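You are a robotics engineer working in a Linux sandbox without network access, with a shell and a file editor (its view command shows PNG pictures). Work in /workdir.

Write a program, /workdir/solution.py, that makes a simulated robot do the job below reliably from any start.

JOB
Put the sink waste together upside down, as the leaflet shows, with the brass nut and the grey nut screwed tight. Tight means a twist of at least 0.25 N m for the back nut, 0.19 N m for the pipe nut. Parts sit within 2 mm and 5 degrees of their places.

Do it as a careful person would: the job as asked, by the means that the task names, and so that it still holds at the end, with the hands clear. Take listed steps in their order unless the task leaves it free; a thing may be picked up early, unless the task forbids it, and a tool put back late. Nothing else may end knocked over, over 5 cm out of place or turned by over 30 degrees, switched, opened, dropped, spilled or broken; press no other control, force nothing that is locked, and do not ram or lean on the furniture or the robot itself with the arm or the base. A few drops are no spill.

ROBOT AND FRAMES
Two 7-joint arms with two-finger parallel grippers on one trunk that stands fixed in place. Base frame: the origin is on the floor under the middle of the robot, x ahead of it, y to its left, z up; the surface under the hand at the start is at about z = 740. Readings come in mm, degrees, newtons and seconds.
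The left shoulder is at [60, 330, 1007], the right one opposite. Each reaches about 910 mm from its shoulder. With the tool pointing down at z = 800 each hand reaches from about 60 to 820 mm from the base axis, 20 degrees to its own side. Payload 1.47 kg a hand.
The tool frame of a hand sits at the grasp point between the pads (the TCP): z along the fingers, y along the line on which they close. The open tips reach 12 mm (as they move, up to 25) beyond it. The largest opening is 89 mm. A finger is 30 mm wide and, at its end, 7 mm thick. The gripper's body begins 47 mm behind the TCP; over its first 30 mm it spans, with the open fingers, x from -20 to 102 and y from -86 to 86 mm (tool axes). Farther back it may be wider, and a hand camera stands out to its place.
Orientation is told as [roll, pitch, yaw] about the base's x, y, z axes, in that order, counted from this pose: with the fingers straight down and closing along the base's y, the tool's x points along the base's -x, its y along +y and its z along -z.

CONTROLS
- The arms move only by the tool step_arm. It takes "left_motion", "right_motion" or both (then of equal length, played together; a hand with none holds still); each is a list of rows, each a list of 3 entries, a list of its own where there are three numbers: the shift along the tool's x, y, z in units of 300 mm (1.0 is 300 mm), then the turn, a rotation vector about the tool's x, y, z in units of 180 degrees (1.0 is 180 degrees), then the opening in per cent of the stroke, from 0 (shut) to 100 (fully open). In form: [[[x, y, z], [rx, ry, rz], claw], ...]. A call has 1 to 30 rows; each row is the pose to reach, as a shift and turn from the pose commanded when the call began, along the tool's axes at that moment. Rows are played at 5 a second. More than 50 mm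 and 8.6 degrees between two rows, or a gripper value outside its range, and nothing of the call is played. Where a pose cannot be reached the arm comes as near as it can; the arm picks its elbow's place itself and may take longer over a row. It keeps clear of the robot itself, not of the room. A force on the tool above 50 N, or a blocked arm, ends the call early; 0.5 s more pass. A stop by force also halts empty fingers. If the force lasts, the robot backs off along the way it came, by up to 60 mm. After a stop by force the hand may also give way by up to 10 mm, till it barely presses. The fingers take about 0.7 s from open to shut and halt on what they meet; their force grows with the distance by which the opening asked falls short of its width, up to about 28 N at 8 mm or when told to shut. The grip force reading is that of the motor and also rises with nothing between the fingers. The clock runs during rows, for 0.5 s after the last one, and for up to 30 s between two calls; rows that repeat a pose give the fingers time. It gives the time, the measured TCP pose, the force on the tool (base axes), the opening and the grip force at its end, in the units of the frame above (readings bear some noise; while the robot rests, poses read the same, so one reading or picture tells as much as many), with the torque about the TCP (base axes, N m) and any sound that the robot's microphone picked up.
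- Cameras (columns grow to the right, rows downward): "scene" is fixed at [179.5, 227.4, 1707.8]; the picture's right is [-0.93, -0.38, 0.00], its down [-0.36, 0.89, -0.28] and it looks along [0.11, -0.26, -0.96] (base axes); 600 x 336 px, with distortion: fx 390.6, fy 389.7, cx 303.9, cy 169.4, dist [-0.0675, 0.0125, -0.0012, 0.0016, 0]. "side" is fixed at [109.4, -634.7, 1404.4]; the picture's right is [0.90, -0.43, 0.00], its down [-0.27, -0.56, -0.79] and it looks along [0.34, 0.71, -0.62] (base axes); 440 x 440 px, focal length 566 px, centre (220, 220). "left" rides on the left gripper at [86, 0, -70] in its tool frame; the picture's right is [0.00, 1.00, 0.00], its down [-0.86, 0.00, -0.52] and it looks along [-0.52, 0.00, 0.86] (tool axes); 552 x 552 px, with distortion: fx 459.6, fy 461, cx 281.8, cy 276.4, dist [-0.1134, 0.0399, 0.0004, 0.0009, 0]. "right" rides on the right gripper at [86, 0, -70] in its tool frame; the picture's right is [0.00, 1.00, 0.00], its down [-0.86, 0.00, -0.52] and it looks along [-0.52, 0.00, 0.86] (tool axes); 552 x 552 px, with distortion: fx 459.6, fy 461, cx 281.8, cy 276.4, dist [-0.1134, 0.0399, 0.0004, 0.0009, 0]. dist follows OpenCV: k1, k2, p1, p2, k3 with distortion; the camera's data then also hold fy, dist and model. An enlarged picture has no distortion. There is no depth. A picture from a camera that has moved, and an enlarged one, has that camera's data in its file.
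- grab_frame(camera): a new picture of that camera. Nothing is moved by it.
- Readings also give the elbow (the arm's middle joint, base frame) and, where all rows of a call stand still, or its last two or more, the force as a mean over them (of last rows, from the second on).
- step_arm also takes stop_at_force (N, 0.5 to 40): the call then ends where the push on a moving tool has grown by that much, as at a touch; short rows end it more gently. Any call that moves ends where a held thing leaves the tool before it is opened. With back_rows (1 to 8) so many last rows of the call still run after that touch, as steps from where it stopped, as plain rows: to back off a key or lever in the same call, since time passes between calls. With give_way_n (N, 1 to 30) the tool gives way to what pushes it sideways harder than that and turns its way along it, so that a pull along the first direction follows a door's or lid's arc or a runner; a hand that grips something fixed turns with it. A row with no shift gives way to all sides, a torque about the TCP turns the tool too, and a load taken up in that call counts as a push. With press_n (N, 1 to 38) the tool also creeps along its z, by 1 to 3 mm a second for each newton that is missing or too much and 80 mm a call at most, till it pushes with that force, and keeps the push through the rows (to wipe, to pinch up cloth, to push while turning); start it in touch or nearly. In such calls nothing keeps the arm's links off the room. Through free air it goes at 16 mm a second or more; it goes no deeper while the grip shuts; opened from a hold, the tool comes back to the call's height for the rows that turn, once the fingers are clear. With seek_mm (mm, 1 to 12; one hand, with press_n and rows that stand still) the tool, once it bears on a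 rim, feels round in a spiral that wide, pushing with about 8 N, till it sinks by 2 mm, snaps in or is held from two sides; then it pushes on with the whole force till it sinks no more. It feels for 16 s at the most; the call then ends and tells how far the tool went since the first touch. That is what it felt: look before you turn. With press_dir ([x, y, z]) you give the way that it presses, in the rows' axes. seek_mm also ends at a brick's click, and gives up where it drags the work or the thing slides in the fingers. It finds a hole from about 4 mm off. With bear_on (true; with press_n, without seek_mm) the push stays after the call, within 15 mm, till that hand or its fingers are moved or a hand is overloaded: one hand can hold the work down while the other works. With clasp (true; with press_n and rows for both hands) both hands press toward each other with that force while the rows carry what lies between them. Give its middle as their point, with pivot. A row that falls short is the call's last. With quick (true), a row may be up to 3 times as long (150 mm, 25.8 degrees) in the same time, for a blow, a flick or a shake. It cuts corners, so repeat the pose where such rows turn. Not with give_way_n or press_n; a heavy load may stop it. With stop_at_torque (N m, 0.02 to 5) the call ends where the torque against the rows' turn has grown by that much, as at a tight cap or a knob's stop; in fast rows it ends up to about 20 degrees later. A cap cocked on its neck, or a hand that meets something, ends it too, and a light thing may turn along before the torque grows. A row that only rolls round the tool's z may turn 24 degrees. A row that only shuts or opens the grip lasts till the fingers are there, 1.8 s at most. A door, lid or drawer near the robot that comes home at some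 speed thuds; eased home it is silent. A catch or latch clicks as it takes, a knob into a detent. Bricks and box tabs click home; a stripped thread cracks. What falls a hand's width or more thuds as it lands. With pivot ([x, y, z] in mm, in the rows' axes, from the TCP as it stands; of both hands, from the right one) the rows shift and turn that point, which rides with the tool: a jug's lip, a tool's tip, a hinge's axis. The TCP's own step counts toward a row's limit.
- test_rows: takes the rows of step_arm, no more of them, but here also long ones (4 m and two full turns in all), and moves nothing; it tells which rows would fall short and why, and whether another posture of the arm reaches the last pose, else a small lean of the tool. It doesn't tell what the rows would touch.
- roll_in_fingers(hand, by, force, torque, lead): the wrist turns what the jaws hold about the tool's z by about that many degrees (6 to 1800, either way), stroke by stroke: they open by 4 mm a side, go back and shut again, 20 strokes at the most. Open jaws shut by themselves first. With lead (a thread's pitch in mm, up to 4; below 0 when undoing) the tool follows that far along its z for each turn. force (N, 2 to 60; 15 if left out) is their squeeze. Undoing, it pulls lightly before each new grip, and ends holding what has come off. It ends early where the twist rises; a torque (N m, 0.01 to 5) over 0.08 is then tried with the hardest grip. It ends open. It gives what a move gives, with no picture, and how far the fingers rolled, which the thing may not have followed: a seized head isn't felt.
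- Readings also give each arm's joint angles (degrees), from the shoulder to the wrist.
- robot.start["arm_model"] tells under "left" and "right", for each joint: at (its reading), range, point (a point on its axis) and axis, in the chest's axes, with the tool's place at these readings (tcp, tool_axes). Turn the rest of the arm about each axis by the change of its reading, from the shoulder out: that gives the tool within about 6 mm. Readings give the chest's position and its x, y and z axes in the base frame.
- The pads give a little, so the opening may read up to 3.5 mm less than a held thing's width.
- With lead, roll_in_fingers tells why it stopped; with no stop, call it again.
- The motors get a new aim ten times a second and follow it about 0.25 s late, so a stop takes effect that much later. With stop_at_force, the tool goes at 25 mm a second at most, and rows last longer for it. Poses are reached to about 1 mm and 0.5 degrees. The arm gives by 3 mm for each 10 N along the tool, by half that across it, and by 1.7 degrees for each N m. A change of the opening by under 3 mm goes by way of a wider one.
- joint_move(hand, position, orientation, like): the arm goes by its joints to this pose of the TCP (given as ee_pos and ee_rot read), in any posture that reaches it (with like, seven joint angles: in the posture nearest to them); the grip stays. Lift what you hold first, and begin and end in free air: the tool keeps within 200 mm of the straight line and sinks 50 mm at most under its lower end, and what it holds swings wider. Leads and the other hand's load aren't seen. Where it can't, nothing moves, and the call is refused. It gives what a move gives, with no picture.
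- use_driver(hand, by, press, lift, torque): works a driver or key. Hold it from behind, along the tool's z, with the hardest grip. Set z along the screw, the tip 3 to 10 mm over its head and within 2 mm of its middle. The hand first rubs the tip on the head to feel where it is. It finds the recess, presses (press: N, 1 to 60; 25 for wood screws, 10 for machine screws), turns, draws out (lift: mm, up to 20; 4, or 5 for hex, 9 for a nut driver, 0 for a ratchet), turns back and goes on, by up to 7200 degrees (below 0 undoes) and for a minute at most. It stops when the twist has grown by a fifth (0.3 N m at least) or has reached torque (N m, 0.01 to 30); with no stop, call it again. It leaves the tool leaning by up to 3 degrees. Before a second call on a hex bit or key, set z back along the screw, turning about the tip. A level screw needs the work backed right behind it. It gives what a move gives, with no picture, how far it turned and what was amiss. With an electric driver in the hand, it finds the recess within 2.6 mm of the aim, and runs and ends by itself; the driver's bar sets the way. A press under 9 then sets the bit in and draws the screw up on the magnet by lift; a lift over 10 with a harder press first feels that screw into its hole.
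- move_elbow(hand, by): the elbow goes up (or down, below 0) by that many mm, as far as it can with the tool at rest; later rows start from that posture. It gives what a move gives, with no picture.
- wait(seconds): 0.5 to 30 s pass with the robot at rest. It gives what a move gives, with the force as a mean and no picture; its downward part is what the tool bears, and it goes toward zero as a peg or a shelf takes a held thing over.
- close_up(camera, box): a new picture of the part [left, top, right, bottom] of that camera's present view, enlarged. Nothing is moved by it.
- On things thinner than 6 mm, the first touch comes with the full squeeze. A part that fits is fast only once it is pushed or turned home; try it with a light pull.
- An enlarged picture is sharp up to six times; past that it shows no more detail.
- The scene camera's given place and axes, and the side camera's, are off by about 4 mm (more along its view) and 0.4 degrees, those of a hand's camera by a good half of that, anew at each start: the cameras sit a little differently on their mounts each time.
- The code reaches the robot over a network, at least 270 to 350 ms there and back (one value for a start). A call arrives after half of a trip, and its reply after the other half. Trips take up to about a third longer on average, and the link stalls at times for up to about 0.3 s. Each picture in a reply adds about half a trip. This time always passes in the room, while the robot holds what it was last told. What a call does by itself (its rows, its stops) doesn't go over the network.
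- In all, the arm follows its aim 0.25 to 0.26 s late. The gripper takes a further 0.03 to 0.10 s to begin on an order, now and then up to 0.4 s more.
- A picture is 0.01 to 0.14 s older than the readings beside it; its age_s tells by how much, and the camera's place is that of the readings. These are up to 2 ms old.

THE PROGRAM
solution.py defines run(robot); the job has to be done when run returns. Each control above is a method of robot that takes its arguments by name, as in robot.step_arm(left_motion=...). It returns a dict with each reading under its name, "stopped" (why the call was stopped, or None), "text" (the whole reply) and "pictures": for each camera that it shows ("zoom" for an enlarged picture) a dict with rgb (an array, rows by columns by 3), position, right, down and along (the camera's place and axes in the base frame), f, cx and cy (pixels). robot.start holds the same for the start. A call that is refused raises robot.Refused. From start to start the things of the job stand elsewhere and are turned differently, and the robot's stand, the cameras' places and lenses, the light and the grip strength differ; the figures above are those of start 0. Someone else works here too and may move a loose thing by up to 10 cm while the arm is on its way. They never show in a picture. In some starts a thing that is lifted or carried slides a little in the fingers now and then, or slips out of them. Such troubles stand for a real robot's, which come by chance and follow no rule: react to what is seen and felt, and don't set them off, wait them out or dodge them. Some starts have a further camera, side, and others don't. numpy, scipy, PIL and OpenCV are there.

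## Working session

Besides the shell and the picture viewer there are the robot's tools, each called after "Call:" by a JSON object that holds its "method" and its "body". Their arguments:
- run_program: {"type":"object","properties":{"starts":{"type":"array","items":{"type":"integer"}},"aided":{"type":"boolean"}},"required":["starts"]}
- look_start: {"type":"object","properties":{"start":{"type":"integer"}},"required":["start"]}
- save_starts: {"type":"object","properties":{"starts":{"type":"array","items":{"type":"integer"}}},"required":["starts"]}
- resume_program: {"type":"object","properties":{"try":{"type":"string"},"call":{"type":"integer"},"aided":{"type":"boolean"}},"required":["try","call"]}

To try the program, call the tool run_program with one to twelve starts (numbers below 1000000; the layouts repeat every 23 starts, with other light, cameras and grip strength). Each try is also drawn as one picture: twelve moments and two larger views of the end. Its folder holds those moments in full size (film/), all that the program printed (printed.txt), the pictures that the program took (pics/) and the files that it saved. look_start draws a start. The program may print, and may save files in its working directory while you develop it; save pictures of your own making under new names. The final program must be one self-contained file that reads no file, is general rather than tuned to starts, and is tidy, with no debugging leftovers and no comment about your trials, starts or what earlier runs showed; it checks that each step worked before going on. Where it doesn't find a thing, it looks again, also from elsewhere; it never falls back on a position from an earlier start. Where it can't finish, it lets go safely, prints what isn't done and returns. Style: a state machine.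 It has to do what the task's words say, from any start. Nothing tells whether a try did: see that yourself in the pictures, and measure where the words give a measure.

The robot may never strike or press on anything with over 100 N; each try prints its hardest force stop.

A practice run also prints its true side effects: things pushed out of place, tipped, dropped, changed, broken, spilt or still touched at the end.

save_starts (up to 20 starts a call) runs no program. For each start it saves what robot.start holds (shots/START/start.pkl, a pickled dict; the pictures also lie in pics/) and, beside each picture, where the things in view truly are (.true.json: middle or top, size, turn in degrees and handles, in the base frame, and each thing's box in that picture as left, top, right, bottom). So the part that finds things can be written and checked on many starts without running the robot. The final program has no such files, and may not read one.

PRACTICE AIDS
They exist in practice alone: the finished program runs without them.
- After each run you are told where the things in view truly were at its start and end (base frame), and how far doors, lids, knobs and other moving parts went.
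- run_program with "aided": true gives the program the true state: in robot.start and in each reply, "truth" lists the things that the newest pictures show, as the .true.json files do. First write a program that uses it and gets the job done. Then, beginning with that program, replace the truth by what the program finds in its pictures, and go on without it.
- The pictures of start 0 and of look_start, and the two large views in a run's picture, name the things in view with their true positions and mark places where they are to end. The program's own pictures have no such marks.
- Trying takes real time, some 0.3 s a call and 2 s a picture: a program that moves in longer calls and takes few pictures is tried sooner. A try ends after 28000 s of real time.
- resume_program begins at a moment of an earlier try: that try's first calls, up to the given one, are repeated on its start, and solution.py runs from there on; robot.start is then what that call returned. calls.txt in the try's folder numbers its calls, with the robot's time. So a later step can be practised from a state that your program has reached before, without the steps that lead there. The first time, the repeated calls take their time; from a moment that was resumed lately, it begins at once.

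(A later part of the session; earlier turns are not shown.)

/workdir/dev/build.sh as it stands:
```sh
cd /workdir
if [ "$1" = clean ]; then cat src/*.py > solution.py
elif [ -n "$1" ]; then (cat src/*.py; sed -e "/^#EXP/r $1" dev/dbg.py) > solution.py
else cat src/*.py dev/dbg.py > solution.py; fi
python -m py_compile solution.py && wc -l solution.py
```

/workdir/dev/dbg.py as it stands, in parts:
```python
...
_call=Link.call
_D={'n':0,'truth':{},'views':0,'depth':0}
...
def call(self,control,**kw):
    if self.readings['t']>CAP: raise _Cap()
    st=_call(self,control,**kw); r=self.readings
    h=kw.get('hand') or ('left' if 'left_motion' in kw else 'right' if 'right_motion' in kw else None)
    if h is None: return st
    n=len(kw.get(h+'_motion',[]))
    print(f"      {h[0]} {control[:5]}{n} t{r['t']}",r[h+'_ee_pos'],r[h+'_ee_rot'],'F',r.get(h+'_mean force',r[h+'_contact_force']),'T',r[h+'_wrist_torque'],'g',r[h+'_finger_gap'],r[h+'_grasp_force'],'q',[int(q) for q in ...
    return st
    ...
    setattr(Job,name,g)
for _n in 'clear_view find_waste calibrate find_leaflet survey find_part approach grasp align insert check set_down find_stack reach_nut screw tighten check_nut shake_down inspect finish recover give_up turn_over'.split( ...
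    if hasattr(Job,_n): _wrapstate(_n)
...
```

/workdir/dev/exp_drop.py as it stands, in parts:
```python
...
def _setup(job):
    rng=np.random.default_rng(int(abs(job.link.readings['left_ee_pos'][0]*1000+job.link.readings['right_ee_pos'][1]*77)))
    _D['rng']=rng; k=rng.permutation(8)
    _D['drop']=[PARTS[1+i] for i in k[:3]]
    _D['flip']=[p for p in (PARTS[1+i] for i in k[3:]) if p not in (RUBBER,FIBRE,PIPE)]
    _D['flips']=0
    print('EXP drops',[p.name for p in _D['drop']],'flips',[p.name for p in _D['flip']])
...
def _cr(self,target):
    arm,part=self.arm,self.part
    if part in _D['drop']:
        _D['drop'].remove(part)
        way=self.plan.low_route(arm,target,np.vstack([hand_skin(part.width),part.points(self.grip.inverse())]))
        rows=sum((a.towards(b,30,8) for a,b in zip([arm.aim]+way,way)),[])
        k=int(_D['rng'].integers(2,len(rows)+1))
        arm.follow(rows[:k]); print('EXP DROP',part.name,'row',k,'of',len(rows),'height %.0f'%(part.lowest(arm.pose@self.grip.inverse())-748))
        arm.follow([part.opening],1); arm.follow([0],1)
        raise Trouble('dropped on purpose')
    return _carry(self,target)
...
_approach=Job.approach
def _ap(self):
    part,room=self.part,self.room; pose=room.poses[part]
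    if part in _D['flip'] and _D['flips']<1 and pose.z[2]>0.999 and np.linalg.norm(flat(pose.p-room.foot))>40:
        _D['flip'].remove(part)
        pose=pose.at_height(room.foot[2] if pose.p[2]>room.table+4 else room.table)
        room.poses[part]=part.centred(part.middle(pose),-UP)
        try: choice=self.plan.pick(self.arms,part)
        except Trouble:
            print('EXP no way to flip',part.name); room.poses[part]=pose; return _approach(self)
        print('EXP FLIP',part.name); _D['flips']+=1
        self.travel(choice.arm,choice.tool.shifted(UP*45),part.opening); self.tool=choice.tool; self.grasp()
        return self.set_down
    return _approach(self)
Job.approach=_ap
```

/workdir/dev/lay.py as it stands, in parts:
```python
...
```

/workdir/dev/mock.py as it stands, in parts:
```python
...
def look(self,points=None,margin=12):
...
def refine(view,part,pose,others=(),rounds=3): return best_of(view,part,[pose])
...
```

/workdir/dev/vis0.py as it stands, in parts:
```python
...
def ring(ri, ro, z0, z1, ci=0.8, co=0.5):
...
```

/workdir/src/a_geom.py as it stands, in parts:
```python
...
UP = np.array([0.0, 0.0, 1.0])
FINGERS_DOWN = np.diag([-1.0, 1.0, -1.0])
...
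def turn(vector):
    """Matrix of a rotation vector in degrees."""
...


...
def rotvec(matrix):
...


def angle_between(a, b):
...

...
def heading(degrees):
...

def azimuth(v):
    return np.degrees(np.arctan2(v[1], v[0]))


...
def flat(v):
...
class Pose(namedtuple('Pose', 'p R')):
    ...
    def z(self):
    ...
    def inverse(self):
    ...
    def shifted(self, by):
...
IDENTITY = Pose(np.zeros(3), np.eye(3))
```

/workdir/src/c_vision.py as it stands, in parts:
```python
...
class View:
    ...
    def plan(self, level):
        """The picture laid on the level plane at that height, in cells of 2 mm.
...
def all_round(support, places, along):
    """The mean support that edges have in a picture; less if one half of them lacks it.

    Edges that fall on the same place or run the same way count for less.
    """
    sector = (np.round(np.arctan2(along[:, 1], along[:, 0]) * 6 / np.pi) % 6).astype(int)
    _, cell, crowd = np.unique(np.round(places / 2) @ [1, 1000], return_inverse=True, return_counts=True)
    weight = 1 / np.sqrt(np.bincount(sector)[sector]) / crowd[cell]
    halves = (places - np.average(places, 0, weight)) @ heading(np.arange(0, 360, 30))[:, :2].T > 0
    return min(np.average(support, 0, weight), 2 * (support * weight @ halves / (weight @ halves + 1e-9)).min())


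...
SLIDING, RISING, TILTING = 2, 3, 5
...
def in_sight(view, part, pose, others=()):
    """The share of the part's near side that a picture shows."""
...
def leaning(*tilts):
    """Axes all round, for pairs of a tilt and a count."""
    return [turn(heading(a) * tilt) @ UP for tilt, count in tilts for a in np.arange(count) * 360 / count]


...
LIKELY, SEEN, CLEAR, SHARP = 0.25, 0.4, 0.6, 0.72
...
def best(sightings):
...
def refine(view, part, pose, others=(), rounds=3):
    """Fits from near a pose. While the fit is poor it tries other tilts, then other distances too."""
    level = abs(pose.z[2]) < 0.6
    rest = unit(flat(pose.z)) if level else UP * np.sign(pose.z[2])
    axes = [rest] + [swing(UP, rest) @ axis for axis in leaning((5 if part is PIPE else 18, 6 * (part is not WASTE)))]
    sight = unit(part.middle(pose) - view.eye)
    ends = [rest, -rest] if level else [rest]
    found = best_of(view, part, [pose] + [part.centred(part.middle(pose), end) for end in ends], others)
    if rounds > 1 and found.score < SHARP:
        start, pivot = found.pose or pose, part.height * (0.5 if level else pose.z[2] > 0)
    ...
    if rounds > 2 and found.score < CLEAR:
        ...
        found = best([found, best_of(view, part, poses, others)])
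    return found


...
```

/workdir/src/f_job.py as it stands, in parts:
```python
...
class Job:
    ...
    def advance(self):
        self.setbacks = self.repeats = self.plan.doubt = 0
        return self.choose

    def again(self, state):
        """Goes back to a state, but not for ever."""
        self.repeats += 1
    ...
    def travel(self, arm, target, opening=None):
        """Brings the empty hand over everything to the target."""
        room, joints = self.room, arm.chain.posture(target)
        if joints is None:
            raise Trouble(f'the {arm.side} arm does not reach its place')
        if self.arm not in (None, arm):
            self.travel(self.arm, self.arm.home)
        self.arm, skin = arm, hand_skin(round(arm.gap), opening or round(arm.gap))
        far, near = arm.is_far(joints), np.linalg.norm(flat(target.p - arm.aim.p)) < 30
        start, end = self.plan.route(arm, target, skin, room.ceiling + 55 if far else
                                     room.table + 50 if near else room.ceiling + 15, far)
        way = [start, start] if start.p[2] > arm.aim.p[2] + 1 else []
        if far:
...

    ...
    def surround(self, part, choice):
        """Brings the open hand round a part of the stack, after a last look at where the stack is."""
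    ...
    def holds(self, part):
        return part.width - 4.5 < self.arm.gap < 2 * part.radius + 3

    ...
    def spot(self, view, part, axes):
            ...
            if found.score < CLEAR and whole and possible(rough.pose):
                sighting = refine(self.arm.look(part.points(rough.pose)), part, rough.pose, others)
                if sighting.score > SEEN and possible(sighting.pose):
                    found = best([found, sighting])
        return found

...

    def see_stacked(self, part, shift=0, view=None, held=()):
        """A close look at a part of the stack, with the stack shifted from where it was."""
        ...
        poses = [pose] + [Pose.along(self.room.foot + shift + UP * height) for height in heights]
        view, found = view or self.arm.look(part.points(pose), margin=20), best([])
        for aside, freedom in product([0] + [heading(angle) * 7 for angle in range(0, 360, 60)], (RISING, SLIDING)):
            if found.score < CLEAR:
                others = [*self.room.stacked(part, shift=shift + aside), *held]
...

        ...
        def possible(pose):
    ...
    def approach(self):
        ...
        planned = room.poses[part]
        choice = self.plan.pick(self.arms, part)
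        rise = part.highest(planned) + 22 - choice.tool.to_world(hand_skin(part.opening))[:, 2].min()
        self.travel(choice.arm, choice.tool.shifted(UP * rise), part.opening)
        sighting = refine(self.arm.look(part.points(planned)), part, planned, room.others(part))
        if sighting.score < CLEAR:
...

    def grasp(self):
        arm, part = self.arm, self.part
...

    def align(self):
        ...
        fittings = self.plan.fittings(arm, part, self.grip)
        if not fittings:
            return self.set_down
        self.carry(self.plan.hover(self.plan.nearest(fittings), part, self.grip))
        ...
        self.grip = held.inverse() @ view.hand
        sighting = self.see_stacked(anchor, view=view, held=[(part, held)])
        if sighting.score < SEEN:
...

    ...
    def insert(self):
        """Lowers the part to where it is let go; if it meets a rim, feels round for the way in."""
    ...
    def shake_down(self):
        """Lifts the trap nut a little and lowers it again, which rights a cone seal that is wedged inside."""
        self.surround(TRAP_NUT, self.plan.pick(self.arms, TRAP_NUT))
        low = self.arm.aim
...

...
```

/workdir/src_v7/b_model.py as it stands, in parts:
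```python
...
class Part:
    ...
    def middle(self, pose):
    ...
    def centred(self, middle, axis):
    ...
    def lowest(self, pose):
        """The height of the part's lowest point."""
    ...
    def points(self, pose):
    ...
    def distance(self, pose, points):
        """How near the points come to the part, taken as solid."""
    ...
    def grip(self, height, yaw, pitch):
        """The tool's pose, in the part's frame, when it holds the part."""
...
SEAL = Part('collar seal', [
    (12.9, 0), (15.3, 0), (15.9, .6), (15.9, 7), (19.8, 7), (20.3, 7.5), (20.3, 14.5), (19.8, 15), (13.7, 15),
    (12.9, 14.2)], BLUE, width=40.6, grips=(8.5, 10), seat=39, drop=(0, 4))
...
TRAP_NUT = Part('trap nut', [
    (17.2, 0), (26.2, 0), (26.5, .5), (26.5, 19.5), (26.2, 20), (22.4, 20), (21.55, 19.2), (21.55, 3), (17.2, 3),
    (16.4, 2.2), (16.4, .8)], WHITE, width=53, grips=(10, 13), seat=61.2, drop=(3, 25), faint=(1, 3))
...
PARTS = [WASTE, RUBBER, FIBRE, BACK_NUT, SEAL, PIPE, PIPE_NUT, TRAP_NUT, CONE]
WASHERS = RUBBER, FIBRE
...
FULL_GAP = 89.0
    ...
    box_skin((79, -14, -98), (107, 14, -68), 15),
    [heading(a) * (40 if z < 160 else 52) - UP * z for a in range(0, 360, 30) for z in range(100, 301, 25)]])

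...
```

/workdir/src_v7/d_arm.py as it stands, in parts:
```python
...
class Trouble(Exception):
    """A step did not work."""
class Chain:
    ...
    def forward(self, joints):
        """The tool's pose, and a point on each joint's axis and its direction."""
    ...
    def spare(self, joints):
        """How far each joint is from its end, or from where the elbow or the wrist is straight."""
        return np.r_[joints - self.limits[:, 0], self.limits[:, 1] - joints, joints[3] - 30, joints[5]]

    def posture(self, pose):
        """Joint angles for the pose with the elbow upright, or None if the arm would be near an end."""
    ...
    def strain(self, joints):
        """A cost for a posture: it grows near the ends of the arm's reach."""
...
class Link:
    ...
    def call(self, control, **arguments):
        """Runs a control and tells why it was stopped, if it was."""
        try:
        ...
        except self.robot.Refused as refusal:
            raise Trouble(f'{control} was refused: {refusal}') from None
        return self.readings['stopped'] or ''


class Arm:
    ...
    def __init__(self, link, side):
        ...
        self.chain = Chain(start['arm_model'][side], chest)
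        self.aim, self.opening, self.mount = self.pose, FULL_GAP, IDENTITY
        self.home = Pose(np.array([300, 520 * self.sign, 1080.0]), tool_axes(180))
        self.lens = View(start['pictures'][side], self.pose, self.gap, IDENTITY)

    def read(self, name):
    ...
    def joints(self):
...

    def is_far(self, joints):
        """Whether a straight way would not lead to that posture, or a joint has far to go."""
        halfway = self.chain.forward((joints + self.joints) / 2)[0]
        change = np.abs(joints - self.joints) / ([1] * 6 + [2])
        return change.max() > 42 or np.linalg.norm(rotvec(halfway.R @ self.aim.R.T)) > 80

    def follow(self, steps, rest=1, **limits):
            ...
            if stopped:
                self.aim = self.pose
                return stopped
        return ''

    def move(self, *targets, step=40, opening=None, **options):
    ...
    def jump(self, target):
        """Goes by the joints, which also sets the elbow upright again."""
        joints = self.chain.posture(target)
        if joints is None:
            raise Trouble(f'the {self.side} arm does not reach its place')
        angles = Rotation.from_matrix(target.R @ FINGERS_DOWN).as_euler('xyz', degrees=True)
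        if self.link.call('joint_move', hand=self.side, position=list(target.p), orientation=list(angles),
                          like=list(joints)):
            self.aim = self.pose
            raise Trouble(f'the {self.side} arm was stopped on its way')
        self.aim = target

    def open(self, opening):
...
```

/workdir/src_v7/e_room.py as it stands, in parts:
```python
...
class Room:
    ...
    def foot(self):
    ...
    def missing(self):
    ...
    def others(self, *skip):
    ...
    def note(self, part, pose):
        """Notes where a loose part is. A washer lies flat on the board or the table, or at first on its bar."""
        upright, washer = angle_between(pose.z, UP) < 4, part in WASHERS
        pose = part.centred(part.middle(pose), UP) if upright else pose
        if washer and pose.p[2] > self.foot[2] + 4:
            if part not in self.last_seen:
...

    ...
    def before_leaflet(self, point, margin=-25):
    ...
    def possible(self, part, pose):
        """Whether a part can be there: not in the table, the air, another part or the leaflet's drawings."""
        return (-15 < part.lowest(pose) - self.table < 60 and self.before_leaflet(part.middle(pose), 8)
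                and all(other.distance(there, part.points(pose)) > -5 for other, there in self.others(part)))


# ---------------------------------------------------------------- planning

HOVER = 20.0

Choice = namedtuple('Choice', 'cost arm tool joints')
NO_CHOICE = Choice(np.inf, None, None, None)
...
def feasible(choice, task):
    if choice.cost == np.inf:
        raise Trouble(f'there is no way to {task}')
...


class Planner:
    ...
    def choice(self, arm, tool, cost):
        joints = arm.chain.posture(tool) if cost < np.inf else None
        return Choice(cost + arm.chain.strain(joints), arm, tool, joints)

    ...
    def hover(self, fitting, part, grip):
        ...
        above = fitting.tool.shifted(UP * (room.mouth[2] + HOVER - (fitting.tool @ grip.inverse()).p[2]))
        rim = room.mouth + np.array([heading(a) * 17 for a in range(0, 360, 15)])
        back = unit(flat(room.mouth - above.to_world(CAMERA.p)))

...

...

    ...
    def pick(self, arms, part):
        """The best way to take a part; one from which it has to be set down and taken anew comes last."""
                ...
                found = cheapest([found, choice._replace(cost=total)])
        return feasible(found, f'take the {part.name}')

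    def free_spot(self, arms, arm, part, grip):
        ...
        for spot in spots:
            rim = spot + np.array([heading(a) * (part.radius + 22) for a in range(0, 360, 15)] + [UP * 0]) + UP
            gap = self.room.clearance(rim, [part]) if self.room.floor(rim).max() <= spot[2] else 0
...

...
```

```bash
cd /workdir && cat > /tmp/m/e2.py <<'EOF'
import sys; sys.path.insert(0,'dev'); from ed import *
# --- helpers
sub(A,'''def azimuth(v):''','''def ring(radius, count=24):
    return heading(np.arange(count) * 360 / count) * radius


def azimuth(v):''')
sub(C,"heading(np.arange(0, 360, 30))[:, :2].T > 0","ring(1, 12)[:, :2].T > 0")
sub(C,"return [turn(heading(a) * tilt) @ UP for tilt, count in tilts for a in np.arange(count) * 360 / count]","return [turn(vector) @ UP for tilt, count in tilts for vector in ring(tilt, count)]")
sub(B,"    [heading(a) * (40 if z < 160 else 52) - UP * z for a in range(0, 360, 30) for z in range(100, 301, 25)]])","    *(ring(40 if z < 160 else 52, 12) - UP * z for z in range(100, 301, 25))])")
sub(E_,"rim = room.mouth + np.array([heading(a) * 17 for a in range(0, 360, 15)])","rim = room.mouth + ring(17)")
sub(E_,"rim = spot + np.array([heading(a) * (part.radius + 22) for a in range(0, 360, 15)] + [UP * 0]) + UP","rim = spot + np.vstack([ring(part.radius + 22), ring(0, 1)]) + UP")
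sub(F,"product([0] + [heading(angle) * 7 for angle in range(0, 360, 60)], (RISING, SLIDING))","product([0, *ring(7, 6)], (RISING, SLIDING))")
# --- the other arm's column
sub(D,'''        """How far each joint is from its end, or from where the elbow or the wrist is straight."""
        return np.r_[joints - self.limits[:, 0], self.limits[:, 1] - joints, joints[3] - 30, joints[5]]
''','''        """How far the joints are from their ends, from a straight elbow or wrist, and from the other arm's foot."""
        apart = np.hypot(*(self.forward(joints)[1] - self.shoulder * [1, -1, 1]).T[:2]).min() / 2 - 83
        return np.r_[joints - self.limits[:, 0], self.limits[:, 1] - joints, joints[3] - 30, joints[5], apart]
''')
# --- balks
sub(D,"        self.aim, self.opening, self.mount = self.pose, FULL_GAP, IDENTITY\n","        self.aim, self.opening, self.mount, self.balks = self.pose, FULL_GAP, IDENTITY, []\n")
sub(D,'''    def is_far(self, joints):
        """Whether a straight way would not lead to that posture, or a joint has far to go."""
        halfway = self.chain.forward((joints + self.joints) / 2)[0]
        change = np.abs(joints - self.joints) / ([1] * 6 + [2])
        return change.max() > 42 or np.linalg.norm(rotvec(halfway.R @ self.aim.R.T)) > 80
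''','''    def balk(self, target):
        """Notes a pose that the arm did not get to."""
        self.aim, self.balks = self.pose, self.balks + [target]
        return Trouble(f'the {self.side} arm does not get to its place')

    def balks_near(self, tool):
        return sum(np.linalg.norm(flat(tool.p - p)) < 200 and np.trace(tool.R.T @ R) > 2.8 for p, R in self.balks)

    def is_far(self, joints):
        """Whether a straight way would not lead to that posture, or a joint has far to go."""
        halfway = self.chain.forward((joints + self.joints) / 2)[0]
        change = np.abs(joints - self.joints) / ([1] * 6 + [2])
        return change.max() > 42 or np.linalg.norm(rotvec(halfway.R @ self.aim.R.T)) > 80 or self.balks_near(self.aim)
''')
sub(D,'''            self.aim = self.pose
            raise Trouble(f'the {self.side} arm does not get to its place')

    def jump''','''            raise self.balk(target)

    def jump''')
sub(D,'''        if joints is None:
            raise Trouble(f'the {self.side} arm does not reach its place')
        angles = Rotation.from_matrix(target.R @ FINGERS_DOWN).as_euler('xyz', degrees=True)
        if self.link.call('joint_move', hand=self.side, position=list(target.p), orientation=list(angles),
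                          like=list(joints)):
            self.aim = self.pose
            raise Trouble(f'the {self.side} arm was stopped on its way')
        self.aim = target
''','''        angles = Rotation.from_matrix(target.R @ FINGERS_DOWN).as_euler('xyz', degrees=True)
        if joints is None or self.link.call('joint_move', hand=self.side, position=list(target.p),
                                            orientation=list(angles), like=list(joints)):
            raise self.balk(target)
        self.aim = target
''')
sub(D,'''        """Runs a control and tells why it was stopped, if it was."""''','''        """Runs a control and tells why it was stopped or refused, if it was."""''')
sub(D,'''            raise Trouble(f'{control} was refused: {refusal}') from None
''','''            return f'refused: {refusal}'
''')
sub(E_,"        return Choice(cost + arm.chain.strain(joints), arm, tool, joints)","        return Choice(cost + arm.chain.strain(joints) + 8 * arm.balks_near(tool), arm, tool, joints)")
sub(F,'''        self.setbacks = self.repeats = self.plan.doubt = 0
        return self.choose
''','''        self.setbacks = self.repeats = self.plan.doubt = 0
        for arm in self.arms:
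            arm.balks.clear()
        return self.choose
''')
# --- possible poses
sub(E_,'''        """Whether a part can be there: not in the table, the air, another part or the leaflet's drawings."""
        return (-15 < part.lowest(pose) - self.table < 60 and self.before_leaflet(part.middle(pose), 8)
                and all(other.distance(there, part.points(pose)) > -5 for other, there in self.others(part)))
''','''        """Whether a part can be there: not in the table, the air, another part or the leaflet's drawings.

        One that stands steeply on its rim needs another part to lean on.
        """
        steep = 0.3 * (part not in WASHERS) <= abs(pose.z[2]) < 0.8 or 0.17 < pose.z[2] < 0.8
        gap = min((other.distance(there, part.points(pose)) for other, there in self.others(part)), default=99)
        return (-15 < part.lowest(pose) - self.table < 60 and self.before_leaflet(part.middle(pose), 8)
                and gap > -5 and (gap < 10 or not steep))
''')
sub(E_,'''        steep = 0.3 * (part not in WASHERS) <= abs(pose.z[2]) < 0.8 or 0.17 < pose.z[2] < 0.8
''','''        steep = abs(pose.z[2]) < 0.8 and (part in WASHERS or abs(pose.z[2]) > 0.33)
''')
sub(E_,'''        upright, washer = angle_between(pose.z, UP) < 4, part in WASHERS
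        pose = part.centred(part.middle(pose), UP) if upright else pose
''','''        upright, washer = abs(pose.z[2]) > np.cos(np.radians(4)), part in WASHERS
        pose = part.centred(part.middle(pose), UP * np.sign(pose.z[2])) if upright else pose
''')
sub(F,'''                sighting = refine(self.arm.look(part.points(rough.pose)), part, rough.pose, others)
                if sighting.score > SEEN and possible(sighting.pose):
''','''                close = self.arm.look(part.points(rough.pose))
                sighting = refine(close, part, rough.pose, others)
                if sighting.score > SEEN and possible(sighting.pose) and in_sight(close, part, sighting.pose, others) > 0.6:
''')
# --- held part hides the stack
sub(F,"def see_stacked(self, part, shift=0, view=None, held=()):","def see_stacked(self, part, shift=0, view=None):")
sub(F,'''        view, found = view or self.arm.look(part.points(pose), margin=20), best([])
''','''        view, found = view or self.arm.look(part.points(pose), margin=20), best([])
        held = [(self.part, view.hand @ self.grip.inverse())] if self.grip else []
''')
sub(F,"self.see_stacked(anchor, view=view, held=[(part, held)])","self.see_stacked(anchor, view=view)")
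# --- the seal may be held by its neck
sub(F,"        return part.width - 4.5 < self.arm.gap < 2 * part.radius + 3","        return part.width - (12 if part is SEAL else 4.5) < self.arm.gap < 2 * part.radius + 3")
# --- making room
sub(E_,"        return feasible(found, f'take the {part.name}')","        return found")
sub(F,'''        choice = self.plan.pick(self.arms, part)
        rise =''','''        choice = self.plan.pick(self.arms, part)
        if choice is NO_CHOICE:
            return self.make_room
        rise =''')
sub(F,'''    def grasp(self):''','''    def make_room(self):
        """Turns to a loose part that is in the hand's way, so as to set it down elsewhere."""
        part, room = self.part, self.room
        gaps = {other: other.distance(pose, part.points(room.poses[part])) for other, pose in room.others(part, *room.stack)}
        if self.repeats > 3 or min(gaps.values(), default=np.inf) > 40:
            del room.poses[part]
            raise Trouble(f'there is no way to take the {part.name}')
        self.part = min(gaps, key=gaps.get)
        return self.again(self.approach)

    def grasp(self):''')
sub(F,'''        if not fittings:
            return self.set_down''','''        if not fittings or part is not room.missing[0]:
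            return self.set_down''')
sub(F,"self.surround(TRAP_NUT, self.plan.pick(self.arms, TRAP_NUT))","self.surround(TRAP_NUT, feasible(self.plan.pick(self.arms, TRAP_NUT), 'take the trap nut'))")
EOF
python /tmp/m/e2.py; sed -i 's/inspect finish/make_room finish/' dev/dbg.py; sh dev/build.sh; python dev/lint.py; cat dev/mock.py
```

```text
1875 solution.py
UNDEFINED self in top
UNDEFINED pose in top
unused globals ['run']
unknown attributes ['R', '_replace', 'p', 'pitch', 'score']
unused attributes ['__getattr__', '__init__', '__matmul__', 'g', 'way']
long lines [1377, 1559, 1821, 1828, 1834, 1844, 1845, 1853, 1855]
"""Kinematic mock: runs the real Job with ideal vision.  usage: mock.py [-v] [-t trouble] seeds..."""
import glob,pickle,time,sys,io,contextlib,traceback
sys.path.insert(0,'/workdir/dev')
exec(''.join(open(f).read() for f in sorted(glob.glob('/workdir/src/[a-f]_*.py'))))
np.set_printoptions(precision=1,suppress=True,linewidth=200)
from lay import things
from multiprocessing import Pool
W=None
class World:
    class Refused(Exception): pass
    def __init__(self,seed,trouble):
        self.rng=np.random.default_rng(seed); self.trouble=trouble
        self.start=pickle.load(open(f'/workdir/shots/{seed%40}/start.pkl','rb')); T=things(seed)
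        self.r=dict(self.start); self.P={}; w=np.array(T['sink waste']['centre'],float)
        for part in PARTS:
            t=T[part.name]; c=np.array(t['centre'],float); tilt=t.get('tilt',0)
            ax=turn(heading(self.rng.uniform(0,360))*93)@UP if tilt>80 else turn([0,tilt*np.sign(c[0]-w[0]),0])@UP
            for k in range(50):
                self.P[part]=part.centred(c,ax)
                if tilt<80: break
                if all(np.linalg.norm((part.points(self.P[part])-T[o.name]['centre'])[:,:2],axis=1).min()>o.radius+2 for o in PARTS if o is not part): break
                ax=turn(heading(self.rng.uniform(0,360))*93)@UP
        self.board=Block(Pose(np.r_[w[:2],748.],np.eye(3)),np.array([100.,240]))
        self.bars={p:self.P[p].p for p in (RUBBER,FIBRE)}
        lf=T.get('leaflet',{'centre':w+[272,0,100],'yaw':-90}); n=-heading(lf['yaw']+90); n=n*np.cos(np.radians(35))+UP*np.sin(np.radians(35))
        self.leaflet=Pose.along(np.array(lf['centre'],float),n)
        link=Link(self); self.ch={s:Arm(link,s).chain for s in ('left','right')}
        self.hand={s:Arm(link,s).pose for s in self.ch}; self.q={s:np.array(self.r[s+'_joint angles']) for s in self.ch}
        self.gap={s:89. for s in self.ch}; self.held={s:None for s in self.ch}; self.stack=[WASTE]; self.turns={BACK_NUT:0,PIPE_NUT:0}
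        self.t=0; self.warn=[]; self.events=[]; self.state=''; self.asked={s:89 for s in self.ch}
    def note(self,m):
        if m not in [w[1] for w in self.warn]: self.warn.append((self.state,m))
    def floor(self,pts):
        r=Room(); r.poses[WASTE]=self.P[WASTE]; r.board,r.bars=self.board,self.bars; return r.floor(pts)
    def ik(self,s,pose):
        ch,q=self.ch[s],self.q[s]
        for _ in range(6):
            tool,points,axes=ch.forward(q); miss=np.r_[pose.p-tool.p,200*np.radians(rotvec(pose.R@tool.R.T))]
            if np.abs(miss).max()<1: break
            J=np.c_[np.cross(axes,tool.p-points),200*axes].T
            q=np.clip(q+np.degrees(J.T@np.linalg.solve(J@J.T+50*np.eye(6),miss)),*ch.limits.T)
        if np.abs(miss).max()>25: self.note(f'{s} falls short')
        self.q[s]=q
    def settle(self,part,pose,scatter=0):
        """where a released part comes to rest"""
        foot=self.P[WASTE].p
        if np.linalg.norm(flat(part.middle(pose)-foot))<4 and part is PARTS[len(self.stack)] and pose.z[2]>0.9 or (part in (RUBBER,FIBRE) and part is PARTS[len(self.stack)] and np.linalg.norm(flat(pose.p-foot))<4):
            self.P[part]=Pose.along(foot+UP*(THREADS[part].start if part in THREADS else part.seat)); self.stack.append(part)
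            if part is CONE and 'wedge' in self.trouble and self.rng.random()<0.7: self.P[part]=Pose.along(self.P[part].p+UP*2,turn([4,0,0])@UP)
            return
        axis=pose.z
        if scatter:
            axis=turn(heading(self.rng.uniform(0,360))*93)@UP if part is PIPE else UP
            if 'flip' in self.trouble and part is not PIPE: axis=[-UP,-UP,heading(self.rng.uniform(0,360))][self.rng.integers(3 if part in (PIPE_NUT,TRAP_NUT) else 2)]
        elif abs(axis[2])>0.9: axis=UP*np.sign(axis[2])
        elif abs(axis[2])<0.2: axis=unit(flat(axis))
        else:
            a=angle_between(axis,UP); self.events.append(f'tipped {part.name} {a:.0f}')
            axis=unit(flat(axis)) if abs(a-90)<{PIPE_NUT:29,TRAP_NUT:18,PIPE:70}.get(part,12) else UP*np.sign(axis[2])
        for k in range(200):
            new=part.centred(part.middle(pose)+flat(self.rng.normal(size=3))*(scatter+k*0.5),axis)
            pts=part.points(new); new=new.shifted(UP*(np.median(self.floor(pts))-part.lowest(new))); pts=part.points(new)
            if np.ptp(self.floor(pts))<1 and self.leaflet.to_local(pts)[:,2].min()>0 and pts[:,0].min()>190 and np.abs(pts[:,1]-foot[1]).max()<240 and all(o.distance(p,pts)>0.5 for o,p in self.P.items() if o is not part): break
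        if not scatter and part.lowest(pose)-part.lowest(new)>8.5: self.note(f'{part.name} let go {part.lowest(pose)-part.lowest(new):.0f} high')
        if not scatter and k: self.note(f'{part.name} let go on something')
        self.P[part]=new
    def set(self,s,pose,opening,kw):
        old=self.hand[s]; h=self.held[s]; stop=None; self.asked[s]=opening
        if h and opening>h[0].width:
            self.held[s]=None
            if h[0] not in self.stack: self.settle(h[0],self.P[h[0]])
            h=None
        self.force=0; foot=self.P[WASTE].p; nut=h[0] if h and h[0] in self.stack and h[0] in THREADS else None; touch=old.p[2]
        if not h and PIPE_NUT in self.stack and self.gap[s]<45 and np.linalg.norm(flat(old.p-foot))<15:
            pts=old.to_world(hand_skin(round(self.gap[s]))); touch=old.p[2]+PIPE_NUT.highest(self.P[PIPE_NUT])-pts[:,2].min()
            if pose.p[2]<touch:
                nut=PIPE_NUT
                if 'stop_at_force' in kw: stop='the force changed'
        if nut:
            spin=wrap(azimuth(pose.R[:,1])-azimuth(old.R[:,1])); self.force=max(touch-pose.p[2],0)/0.7
            th=THREADS[nut]; self.turns[nut]-=spin; z=max(th.start-th.lead*self.turns[nut]/360,nut.seat); dz=foot[2]+z-self.P[nut].p[2]
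            pose=old.turned(UP*spin,foot).shifted(UP*(touch-old.p[2]+dz))
            self.P[nut]=Pose.along(foot+UP*z)
            if z<=nut.seat and 'stop_at_torque' in kw and abs(spin)>1: stop='the torque grew'
        elif h and h[0] in self.stack:
            if h[0] is TRAP_NUT and pose.p[2]>old.p[2] and CONE in self.stack: self.P[CONE]=Pose.along(self.P[WASTE].p+UP*CONE.seat)
        elif h:
            part=h[0]; new=pose@h[1]; foot=self.P[WASTE].p
            pts=part.points(new); ground=(self.floor(pts)-pts[:,2]).max()
            if np.linalg.norm(flat(new.p-foot))<4: ground=foot[2]+(THREADS[part].start if part in THREADS else part.seat)-new.p[2]
            if ground>0 and pose.p[2]<old.p[2] and 'stop_at_force' in kw: pose=pose.shifted(UP*ground); stop='the force changed'
            elif ground>2.5: self.note(f'held {part.name} in the ground {ground:.0f}')
            self.P[part]=pose@h[1]
            if np.linalg.norm(flat(new.p-foot))>4:
                for o,p in self.P.items():
                    if o is not part and o.distance(p,part.points(self.P[part]))<-1.5: self.note(f'held {part.name} hits {o.name}')
            if 'drop' in self.trouble and part.lowest(self.P[part])>775 and self.rng.random()<(0.02 if 'flip' in self.trouble and part not in (RUBBER,FIBRE,PIPE) else 0.004) and len(self.events)<4:
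                self.held[s]=h=None; self.settle(part,self.P[part],20); stop='the held thing left the tool'; self.events.append(f'drop {part.name} {self.P[part].z[2]:.0f}')
        self.hand[s]=pose
        if not h and opening<self.gap[s]:
            for part,p in self.P.items():
                loc=pose.to_local(part.points(p)); m=(np.abs(loc[:,0])<15)&(loc[:,2]<tip_reach(part.width)+1)&(loc[:,2]>-20)&(np.abs(loc[:,1])<self.gap[s]/2+0.5)
                if m.sum()>3 and np.ptp(loc[m,1])>max(opening,10) and (not h or np.ptp(loc[m,1])>wide): h=(part,pose.inverse()@p); wide=np.ptp(loc[m,1])
            if h: self.held[s]=h; self.gap[s]=h[0].width if abs(wide-h[0].width)<4 else wide
        if not h: self.gap[s]=opening
        self.check(s,pose,h); return stop
    def check(self,s,pose,h):
        if pose.p[2]>1050 and pose.p[0]<400: return
        pts=pose.to_world(hand_skin(round(self.gap[s])))
        if (pts[:,2]-self.floor(pts)).min()<-1: self.note(f'{s} hand in the floor')
        if self.leaflet.to_local(pts[pts[:,2]<1005])[:,2].min(initial=9)<0: self.note(f'{s} hand in the leaflet')
        for o,p in self.P.items():
            if not(h and o is h[0]) and o.distance(p,pts)<-1: self.note(f'{s} hand hits {o.name}')
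    def reply(self,stop=None):
        for s in self.ch:
            self.r.update({s+'_ee_pos':self.hand[s].p,s+'_ee_rot':Rotation.from_matrix(self.hand[s].R@FINGERS_DOWN).as_euler('xyz',degrees=True),s+'_finger_gap':self.gap[s],s+'_joint angles':self.q[s],s+'_contact_force':UP*getattr(self,'force',0),s+'_mean force':UP*getattr(self,'force',0),s+'_wrist_torque':UP*0})
        self.r.update(t=self.t,stopped=stop); return dict(self.r)
    def disturb(self,s):
        if 'move' in self.trouble and self.state=='approach' and self.hand[s].p[2]>880 and self.rng.random()<0.15 and len(self.events)<4 and not self.held[s]:
            part=PARTS[len(self.stack)] if self.rng.random()<0.7 else self.rng.choice(PARTS[len(self.stack):])
            p=self.P[part]; p=p.shifted(heading(self.rng.uniform(0,360))*self.rng.uniform(30,100)); n=len(self.warn)
            self.settle(part,part.centred(part.middle(p),UP*np.sign(p.z[2]) if abs(p.z[2])>0.5 else unit(flat(p.z)))); del self.warn[n:]; self.events.append(f'move {part.name}')
    def step_arm(self,**kw):
        s='left' if 'left_motion' in kw else 'right'; rows=kw[s+'_motion']; base=getattr(self,'aim'+s,self.hand[s]); last=base; self.t+=0.9; k=3 if kw.get('quick') else 1
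        assert 1<=len(rows)<=30
        poses=[base@Pose(np.array(r[0])*300,turn(np.array(r[1])*180)) for r in rows]
        for a,b in zip([base]+poses,poses):
            if np.linalg.norm(a.p-b.p)>50*k or np.linalg.norm(rotvec(a.R@b.R.T))>8.6*k: self.note('row too long'); raise self.Refused('row too long')
        self.disturb(s)
        for pose,r in zip(poses,rows):
            self.t+=max(0.2,np.linalg.norm(pose.p-last.p)/25*('stop_at_force' in kw)); last=pose
            stop=self.set(s,pose,r[2]*0.89,kw); self.ik(s,self.hand[s])
            if stop: break
        setattr(self,'aim'+s,self.hand[s] if stop or 'press_n' in kw else pose); return self.reply(stop)
    def joint_move(self,hand,position,orientation,like):
        s=hand; target=Pose(np.array(position),Rotation.from_euler('xyz',orientation,degrees=True).as_matrix()@FINGERS_DOWN); self.t+=3; self.disturb(s); stop=None
        for q in np.linspace(self.q[s],like,10)[1:-1]: stop=stop or self.set(s,self.ch[s].forward(q)[0],self.asked[s],{})
        stop=self.set(s,target,self.asked[s],{}) or stop; self.q[s]=np.array(like); setattr(self,'aim'+s,target); return self.reply(stop)
def look(self,points=None,margin=12):
    W.t+=0.4; v=self.lens.moved(self.pose,self.gap); v.zoom=None if points is None else (np.mean(points,0),np.ptp(points,axis=0).max()/2+margin); return v
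Arm.look=look
def visible(view,part):
    p=W.P[part]; others=[(o,q) for o,q in W.P.items() if o is not part and np.linalg.norm(q.p-p.p)<130]
    if view.zoom and np.linalg.norm(np.cross(part.middle(p)-view.zoom[0],unit(view.zoom[0]-view.eye)))>view.zoom[1]+5: return False
    return in_sight(view,part,p)>0.5 and in_sight(view,part,p,others)>0.04
def noisy(part,p):
    if part in (RUBBER,FIBRE) and p.z[2]<0: p=part.centred(part.middle(p),-p.z)
    return part.centred(part.middle(p)+W.rng.normal(size=3)*0.3,p.z)
def best_of(view,part,poses,others=(),freedom=5):
    p=noisy(part,W.P[part])
    ok=visible(view,part) and any(np.linalg.norm(np.cross(part.middle(q)-part.middle(p),unit(q.p-view.eye)))<5 and np.linalg.norm(part.middle(q)-part.middle(p))<14 and angle_between(q.z,p.z)<30 for q in poses)
    return Sighting(p,0.8) if ok else Sighting(poses[0],0.1)
def refine(view,part,pose,others=(),rounds=3): return best_of(view,part,[pose])
def search(view,part,axes,ground,count,region=lambda p:True,possible=lambda p:True):
    p=noisy(part,W.P[part]); W.t+=0.5
    return [p] if visible(view,part) and min(angle_between(a,p.z) for a in axes)<15 and region(p.p) and possible(p) else []
def triangulate(a,b): return np.zeros((0,3))
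def plane_through(p,e): return W.leaflet
def board_round(foot,views): return W.board
def solve_mount(s): return IDENTITY,s[0][1],0
LOG=[]
def wrapstate(name):
    f=getattr(Job,name)
    def g(self,*a,**k):
        W.state=name; LOG.append(name)
        if W.t>3000: raise KeyboardInterrupt
        if VERBOSE: print(f'  STATE {name} {self.part and self.part.name} t{W.t:.0f}',self.arm and (self.arm.side,self.arm.pose.p))
        return f(self,*a,**k)
    setattr(Job,name,g)
for n in 'find_waste calibrate find_leaflet survey find_part approach grasp align insert check set_down find_stack reach_nut screw tighten shake_down check_nut finish recover give_up turn_over'.split():
    if hasattr(Job,n): wrapstate(n)
def one(a):
    global W
    seed,trouble=a; W=World(seed,trouble); LOG.clear(); out=io.StringIO(); t0=time.time()
    with contextlib.redirect_stdout(out):
        try: run(W)
        except KeyboardInterrupt: print('ENDLESS')
        except Exception: print(traceback.format_exc())
    ok=len(W.stack)==9 and all(abs(W.P[p].p[2]-748-p.seat)<1 for p in PARTS)
    lines=[l for l in out.getvalue().split('\n') if l and 'put together' not in l]
    return f"== {seed} L{seed%23} {'ok' if ok else 'FAIL'} t{W.t:.0f} cpu{time.time()-t0:.0f} approaches {LOG.count('approach')} setdowns {LOG.count('set_down')} {W.events or ''} {W.warn or ''}\n"+''.join('     '+l+'\n' for l in (lines if VERBOSE else lines[:14]))
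args=sys.argv[1:]; VERBOSE='-v' in args; trouble=args[args.index('-t')+1] if '-t' in args else ''
seeds=sum([list(range(int(a.split(':')[0]),int(a.split(':')[1]))) if ':' in a else [int(a)] for a in args if a[0].isdigit()],[])
if __name__=='__main__':
    for o in Pool(2).imap(one,[(s,trouble) for s in seeds]): print(o,end='',flush=True)
```

```bash
cd /workdir && cat > /tmp/m/e3.py <<'EOF'
import sys; sys.path.insert(0,'dev'); from ed import *
sub(D,'''        """Runs a control and tells why it was stopped or refused, if it was."""''','''        """Runs a control and tells why it was stopped, if it was."""''')
sub(D,'''            return f'refused: {refusal}'
''','''            raise Trouble(f'{control} was refused: {refusal}') from None
''')
sub(D,'''    def balk(self, target):
        """Notes a pose that the arm did not get to."""
        self.aim, self.balks = self.pose, self.balks + [target]
        return Trouble(f'the {self.side} arm does not get to its place')

    def balks_near(self, tool):
''','''    def balks_near(self, tool):
        """How many poses like this one the arm has lately failed to get to."""
''')
sub(D,'''            raise self.balk(target)

    def jump''','''            self.aim = self.pose
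            self.balks.append(target)
            raise Trouble(f'the {self.side} arm does not get to its place')

    def jump''')
sub(D,'''        if joints is None or self.link.call('joint_move', hand=self.side, position=list(target.p),
                                            orientation=list(angles), like=list(joints)):
            raise self.balk(target)
        self.aim = target
''','''        self.balks.append(target)
        if self.link.call('joint_move', hand=self.side, position=list(target.p), orientation=list(angles),
                          like=list(self.chain.posture(target))):
            self.aim = self.pose
            raise Trouble(f'the {self.side} arm was stopped on its way')
        self.aim = self.balks.pop()
''')
sub(D,'''        """Goes by the joints, which also sets the elbow upright again."""
        joints = self.chain.posture(target)
''','''        """Goes by the joints, which also sets the elbow upright again. The target is a balk until it is reached."""
''')
sub(F,"        if choice is NO_CHOICE:","        if choice.cost == np.inf:")
sub(F,'''                if sighting.score > SEEN and possible(sighting.pose) and in_sight(close, part, sighting.pose, others) > 0.6:
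                    found = best([found, sighting])
''','''                if sighting.score > SEEN and possible(sighting.pose):
                    found = best([found, sighting]) if in_sight(close, part, sighting.pose, others) > 0.6 else found
''')
sub(F,'''        gaps = {other: other.distance(pose, part.points(room.poses[part])) for other, pose in room.others(part, *room.stack)}
''','''        points = part.points(room.poses[part])
        gaps = {other: other.distance(pose, points) for other, pose in room.others(part, *room.stack)}
''')
EOF
python /tmp/m/e3.py; sed -i "s/shake_down check_nut finish/shake_down make_room check_nut finish/" dev/mock.py; sh dev/build.sh; python dev/lint.py; export OMP_NUM_THREADS=1; timeout 570 python dev/mock.py -t drop 0:16
```

```text
1875 solution.py
UNDEFINED self in top
UNDEFINED pose in top
unused globals ['run']
unknown attributes ['R', '_replace', 'p', 'pitch', 'score']
unused attributes ['__getattr__', '__init__', '__matmul__', 'g', 'way']
long lines [1821, 1828, 1834, 1844, 1845, 1853, 1855]
== 0 L0 ok t634 cpu57 approaches 8 setdowns 0  
== 1 L1 ok t612 cpu47 approaches 8 setdowns 0 ['drop pipe nut 1'] 
     Setback: the pipe nut has left the fingers
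== 2 L2 ok t627 cpu46 approaches 8 setdowns 0 ['drop trap nut 1'] 
== 3 L3 ok t635 cpu54 approaches 8 setdowns 0 ['drop back nut 1', 'drop pipe nut 1', 'drop trap nut 1'] 
     Setback: the back nut has left the fingers
     Setback: the pipe nut has left the fingers
     Setback: the trap nut has left the fingers
== 4 L4 FAIL t457 cpu36 approaches 4 setdowns 4 ['drop fibre washer 1', 'drop back nut 1'] [('find_stack', 'left falls short')]
     Setback: the left hand was stopped on its way
     Setback: the back nut sticks on its way down
     Setback: the left arm does not get to its place
     Setback: the left arm does not get to its place
     Setback: the left arm does not get to its place
     Setback: the left arm does not get to its place
     Setback: the left arm does not get to its place
     Setback: the left arm does not get to its place
     Setback: the left arm does not get to its place
     Setback: the left arm does not get to its place
     Setback: the left arm does not get to its place
     Setback: the left arm does not get to its place
     Setback: the left arm does not get to its place
     Not done: the back nut is not on; the collar seal is not on; the tail pipe is not on; the pipe nut is not on; the trap nut is not on; the cone seal is not on; the back nut is not tight; the pipe nut is not tight
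== 5 L5 ok t686 cpu63 approaches 10 setdowns 0 ['drop rubber washer 1', 'drop trap nut 1'] 
     Setback: the left hand was stopped on its way
     Setback: the left hand was stopped on its way
== 6 L6 ok t670 cpu58 approaches 9 setdowns 0 ['drop cone seal 1'] 
     Setback: the left hand was stopped on its way
== 7 L7 ok t634 cpu54 approaches 8 setdowns 0 ['drop cone seal 1'] 
     Setback: the left hand was stopped on its way
== 8 L8 ok t620 cpu48 approaches 8 setdowns 0  
== 9 L9 ok t617 cpu53 approaches 8 setdowns 0  
== 10 L10 ok t647 cpu51 approaches 9 setdowns 0 ['drop tail pipe -0'] 
     Setback: the left hand was stopped on its way
== 11 L11 ok t618 cpu49 approaches 8 setdowns 0 ['drop back nut 1'] 
     Setback: the back nut has left the fingers
== 12 L12 ok t631 cpu53 approaches 9 setdowns 0 ['drop back nut 1'] 
     Setback: the left hand was stopped on its way
== 13 L13 ok t666 cpu56 approaches 9 setdowns 0 ['drop tail pipe 1', 'drop pipe nut 1', 'drop cone seal 1'] 
     Setback: the left hand was stopped on its way
     Setback: the cone seal has left the fingers
== 14 L14 ok t716 cpu54 approaches 11 setdowns 0 ['drop rubber washer 1', 'drop back nut 1', 'drop cone seal 1'] 
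     Setback: the left hand was stopped on its way
     Setback: the right hand was stopped on its way
     Setback: the left hand was stopped on its way
== 15 L15 ok t697 cpu56 approaches 10 setdowns 0 ['drop trap nut 1', 'drop cone seal 1', 'drop cone seal 1', 'drop cone seal 1'] 
     Setback: the trap nut has left the fingers
     Setback: the left hand was stopped on its way
     Setback: the left hand was stopped on its way
     Setback: the cone seal has left the fingers
```

```bash
cd /workdir && export OMP_NUM_THREADS=1; timeout 570 python dev/mock.py -v -t drop 4 | tail -60 | cut -c1-160
```

```text
       STATE find_leaflet None t65 ('left', array([327.9,  91.1, 957.1]))
       STATE survey None t70 ('left', array([370.6,  44.8, 959.9]))
       STATE approach rubber washer t100 ('left', array([ 468.8, -148.6,  973.5]))
       STATE grasp rubber washer t109 ('left', array([432. , 173.3, 798.3]))
       STATE align rubber washer t114 ('left', array([431.9, 173.3, 772.1]))
       STATE insert rubber washer t119 ('left', array([374.6,   0.3, 832.9]))
       STATE check rubber washer t127 ('left', array([381. , -11.8, 773.2]))
       STATE approach fibre washer t130 ('left', array([386.2, -20.7, 845.9]))
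       STATE grasp fibre washer t137 ('left', array([337. , 172.5, 797.3]))
       STATE align fibre washer t143 ('left', array([336.9, 172.9, 771.6]))
     Setback: the left hand was stopped on its way
       STATE recover fibre washer t146 ('left', array([384.9, -27.5, 830.1]))
       STATE find_stack fibre washer t148 ('left', array([384.9, -27.5, 830.1]))
       STATE check fibre washer t156 ('left', array([378.7,  23.7, 973.5]))
       STATE find_part fibre washer t160 ('left', array([373.6, -20.9, 850.4]))
       STATE approach fibre washer t164 ('left', array([399.7,   3.6, 965.5]))
       STATE grasp fibre washer t171 ('left', array([369.9, -91.4, 787.1]))
       STATE align fibre washer t176 ('left', array([369.7, -90.8, 767.7]))
       STATE insert fibre washer t180 ('left', array([379.8,   4.8, 832.1]))
       STATE check fibre washer t188 ('left', array([380.1,  -9.8, 778.6]))
       STATE approach back nut t193 ('left', array([379.9, -22.3, 850.4]))
       STATE grasp back nut t200 ('left', array([425. ,  87.3, 800.1]))
       STATE align back nut t205 ('left', array([424.9,  87. , 773.4]))
       STATE insert back nut t209 ('left', array([387. , -22.7, 837.4]))
     Setback: the back nut sticks on its way down
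       STATE recover back nut t221 ('left', array([380.1,  -9.7, 802.2]))
       STATE find_stack back nut t221 ('left', array([380.1,  -9.7, 802.2]))
     Setback: the left arm does not get to its place
       STATE recover back nut t231 ('left', array([380.2,  -9.8, 802. ]))
       STATE find_stack back nut t231 ('left', array([380.2,  -9.8, 802. ]))
     Setback: the left arm does not get to its place
       STATE recover back nut t246 ('left', array([379.8,  -9.8, 800.2]))
       STATE set_down back nut t246 ('left', array([379.8,  -9.8, 800.2]))
     Setback: the left arm does not get to its place
       STATE recover back nut t272 ('left', array([380.3, -10.1, 799.2]))
       STATE find_stack back nut t272 ('left', array([380.3, -10.1, 799.2]))
     Setback: the left arm does not get to its place
       STATE recover back nut t285 ('left', array([380.2, -10.2, 799. ]))
       STATE find_stack back nut t285 ('left', array([380.2, -10.2, 799. ]))
     Setback: the left arm does not get to its place
       STATE recover back nut t304 ('left', array([380.1,  -9.7, 797.4]))
       STATE set_down back nut t304 ('left', array([380.1,  -9.7, 797.4]))
     Setback: the left arm does not get to its place
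       STATE recover back nut t333 ('left', array([379.8,  -9.8, 795.4]))
       STATE find_stack back nut t333 ('left', array([379.8,  -9.8, 795.4]))
     Setback: the left arm does not get to its place
       STATE recover back nut t359 ('left', array([379.8, -10.2, 793.5]))
       STATE find_stack back nut t359 ('left', array([379.8, -10.2, 793.5]))
     Setback: the left arm does not get to its place
       STATE recover back nut t381 ('left', array([380. , -10.3, 793.8]))
       STATE set_down back nut t381 ('left', array([380. , -10.3, 793.8]))
     Setback: the left arm does not get to its place
       STATE recover back nut t404 ('left', array([379.8,  -9.8, 793.2]))
       STATE find_stack back nut t404 ('left', array([379.8,  -9.8, 793.2]))
     Setback: the left arm does not get to its place
       STATE give_up back nut t433 ('left', array([380.1,  -9.7, 795. ]))
       STATE recover back nut t433 ('left', array([380.1,  -9.7, 795. ]))
       STATE set_down back nut t433 ('left', array([380.1,  -9.7, 795. ]))
     Setback: the left arm does not get to its place
     Not done: the back nut is not on; the collar seal is not on; the tail pipe is not on; the pipe nut is not on; the trap nut is not on; the cone seal is not 
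```

```bash
cd /workdir && python - <<'EOF'
s=open('dev/exp_drop.py').read()
s=s.replace("k=int(_D['rng'].integers(2,len(rows)+1))","k=int(_D['rng'].integers(len(rows)//2,len(rows)+1))")
old=s[s.index("        try: choice=self.plan.pick"):s.index("        return self.set_down")]
new='''        choice=self.plan.pick(self.arms,part)
        if choice.cost==np.inf:
            print('EXP no way to flip',part.name); room.poses[part]=pose; return _approach(self)
        print('EXP FLIP',part.name,choice.arm.side,choice.tool.p,choice.tool.z*10,choice.joints); _D['flips']+=1
        try: self.travel(choice.arm,choice.tool.shifted(UP*45),part.opening); self.tool=choice.tool; self.grasp()
        except Trouble:
            room.poses[part]=pose; raise
'''
s=s.replace(old,new)
s=s.replace("_D['drop']=[PARTS[1+i] for i in k[:3]]","_D['drop']=[PARTS[1+i] for i in k[:4]]").replace("k[3:]","k[4:]")
open('dev/exp_drop.py','w').write(s)
s=open('dev/dbg.py').read()
s=s.replace("    st=_call(self,control,**kw); r=self.readings","    try: st=_call(self,control,**kw)\n    except Trouble:\n        print('REFUSED',control,{k:np.round(v) if k!='hand' else v for k,v in kw.items() if 'motion' not in k}); raise\n    r=self.readings")
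open('dev/dbg.py','w').write(s)
EOF
cat dev/exp_drop.py | tail -22; sh dev/build.sh dev/exp_drop.py
```

```text
        arm.follow(rows[:k]); print('EXP DROP',part.name,'row',k,'of',len(rows),'height %.0f'%(part.lowest(arm.pose@self.grip.inverse())-748))
        arm.follow([part.opening],1); arm.follow([0],1)
        raise Trouble('dropped on purpose')
    return _carry(self,target)
Job.carry=_cr
_approach=Job.approach
def _ap(self):
    part,room=self.part,self.room; pose=room.poses[part]
    if part in _D['flip'] and _D['flips']<1 and pose.z[2]>0.999 and np.linalg.norm(flat(pose.p-room.foot))>40:
        _D['flip'].remove(part)
        pose=pose.at_height(room.foot[2] if pose.p[2]>room.table+4 else room.table)
        room.poses[part]=part.centred(part.middle(pose),-UP)
        choice=self.plan.pick(self.arms,part)
        if choice.cost==np.inf:
            print('EXP no way to flip',part.name); room.poses[part]=pose; return _approach(self)
        print('EXP FLIP',part.name,choice.arm.side,choice.tool.p,choice.tool.z*10,choice.joints); _D['flips']+=1
        try: self.travel(choice.arm,choice.tool.shifted(UP*45),part.opening); self.tool=choice.tool; self.grasp()
        except Trouble:
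            room.poses[part]=pose; raise
        return self.set_down
    return _approach(self)
Job.approach=_ap
1916 solution.py
```

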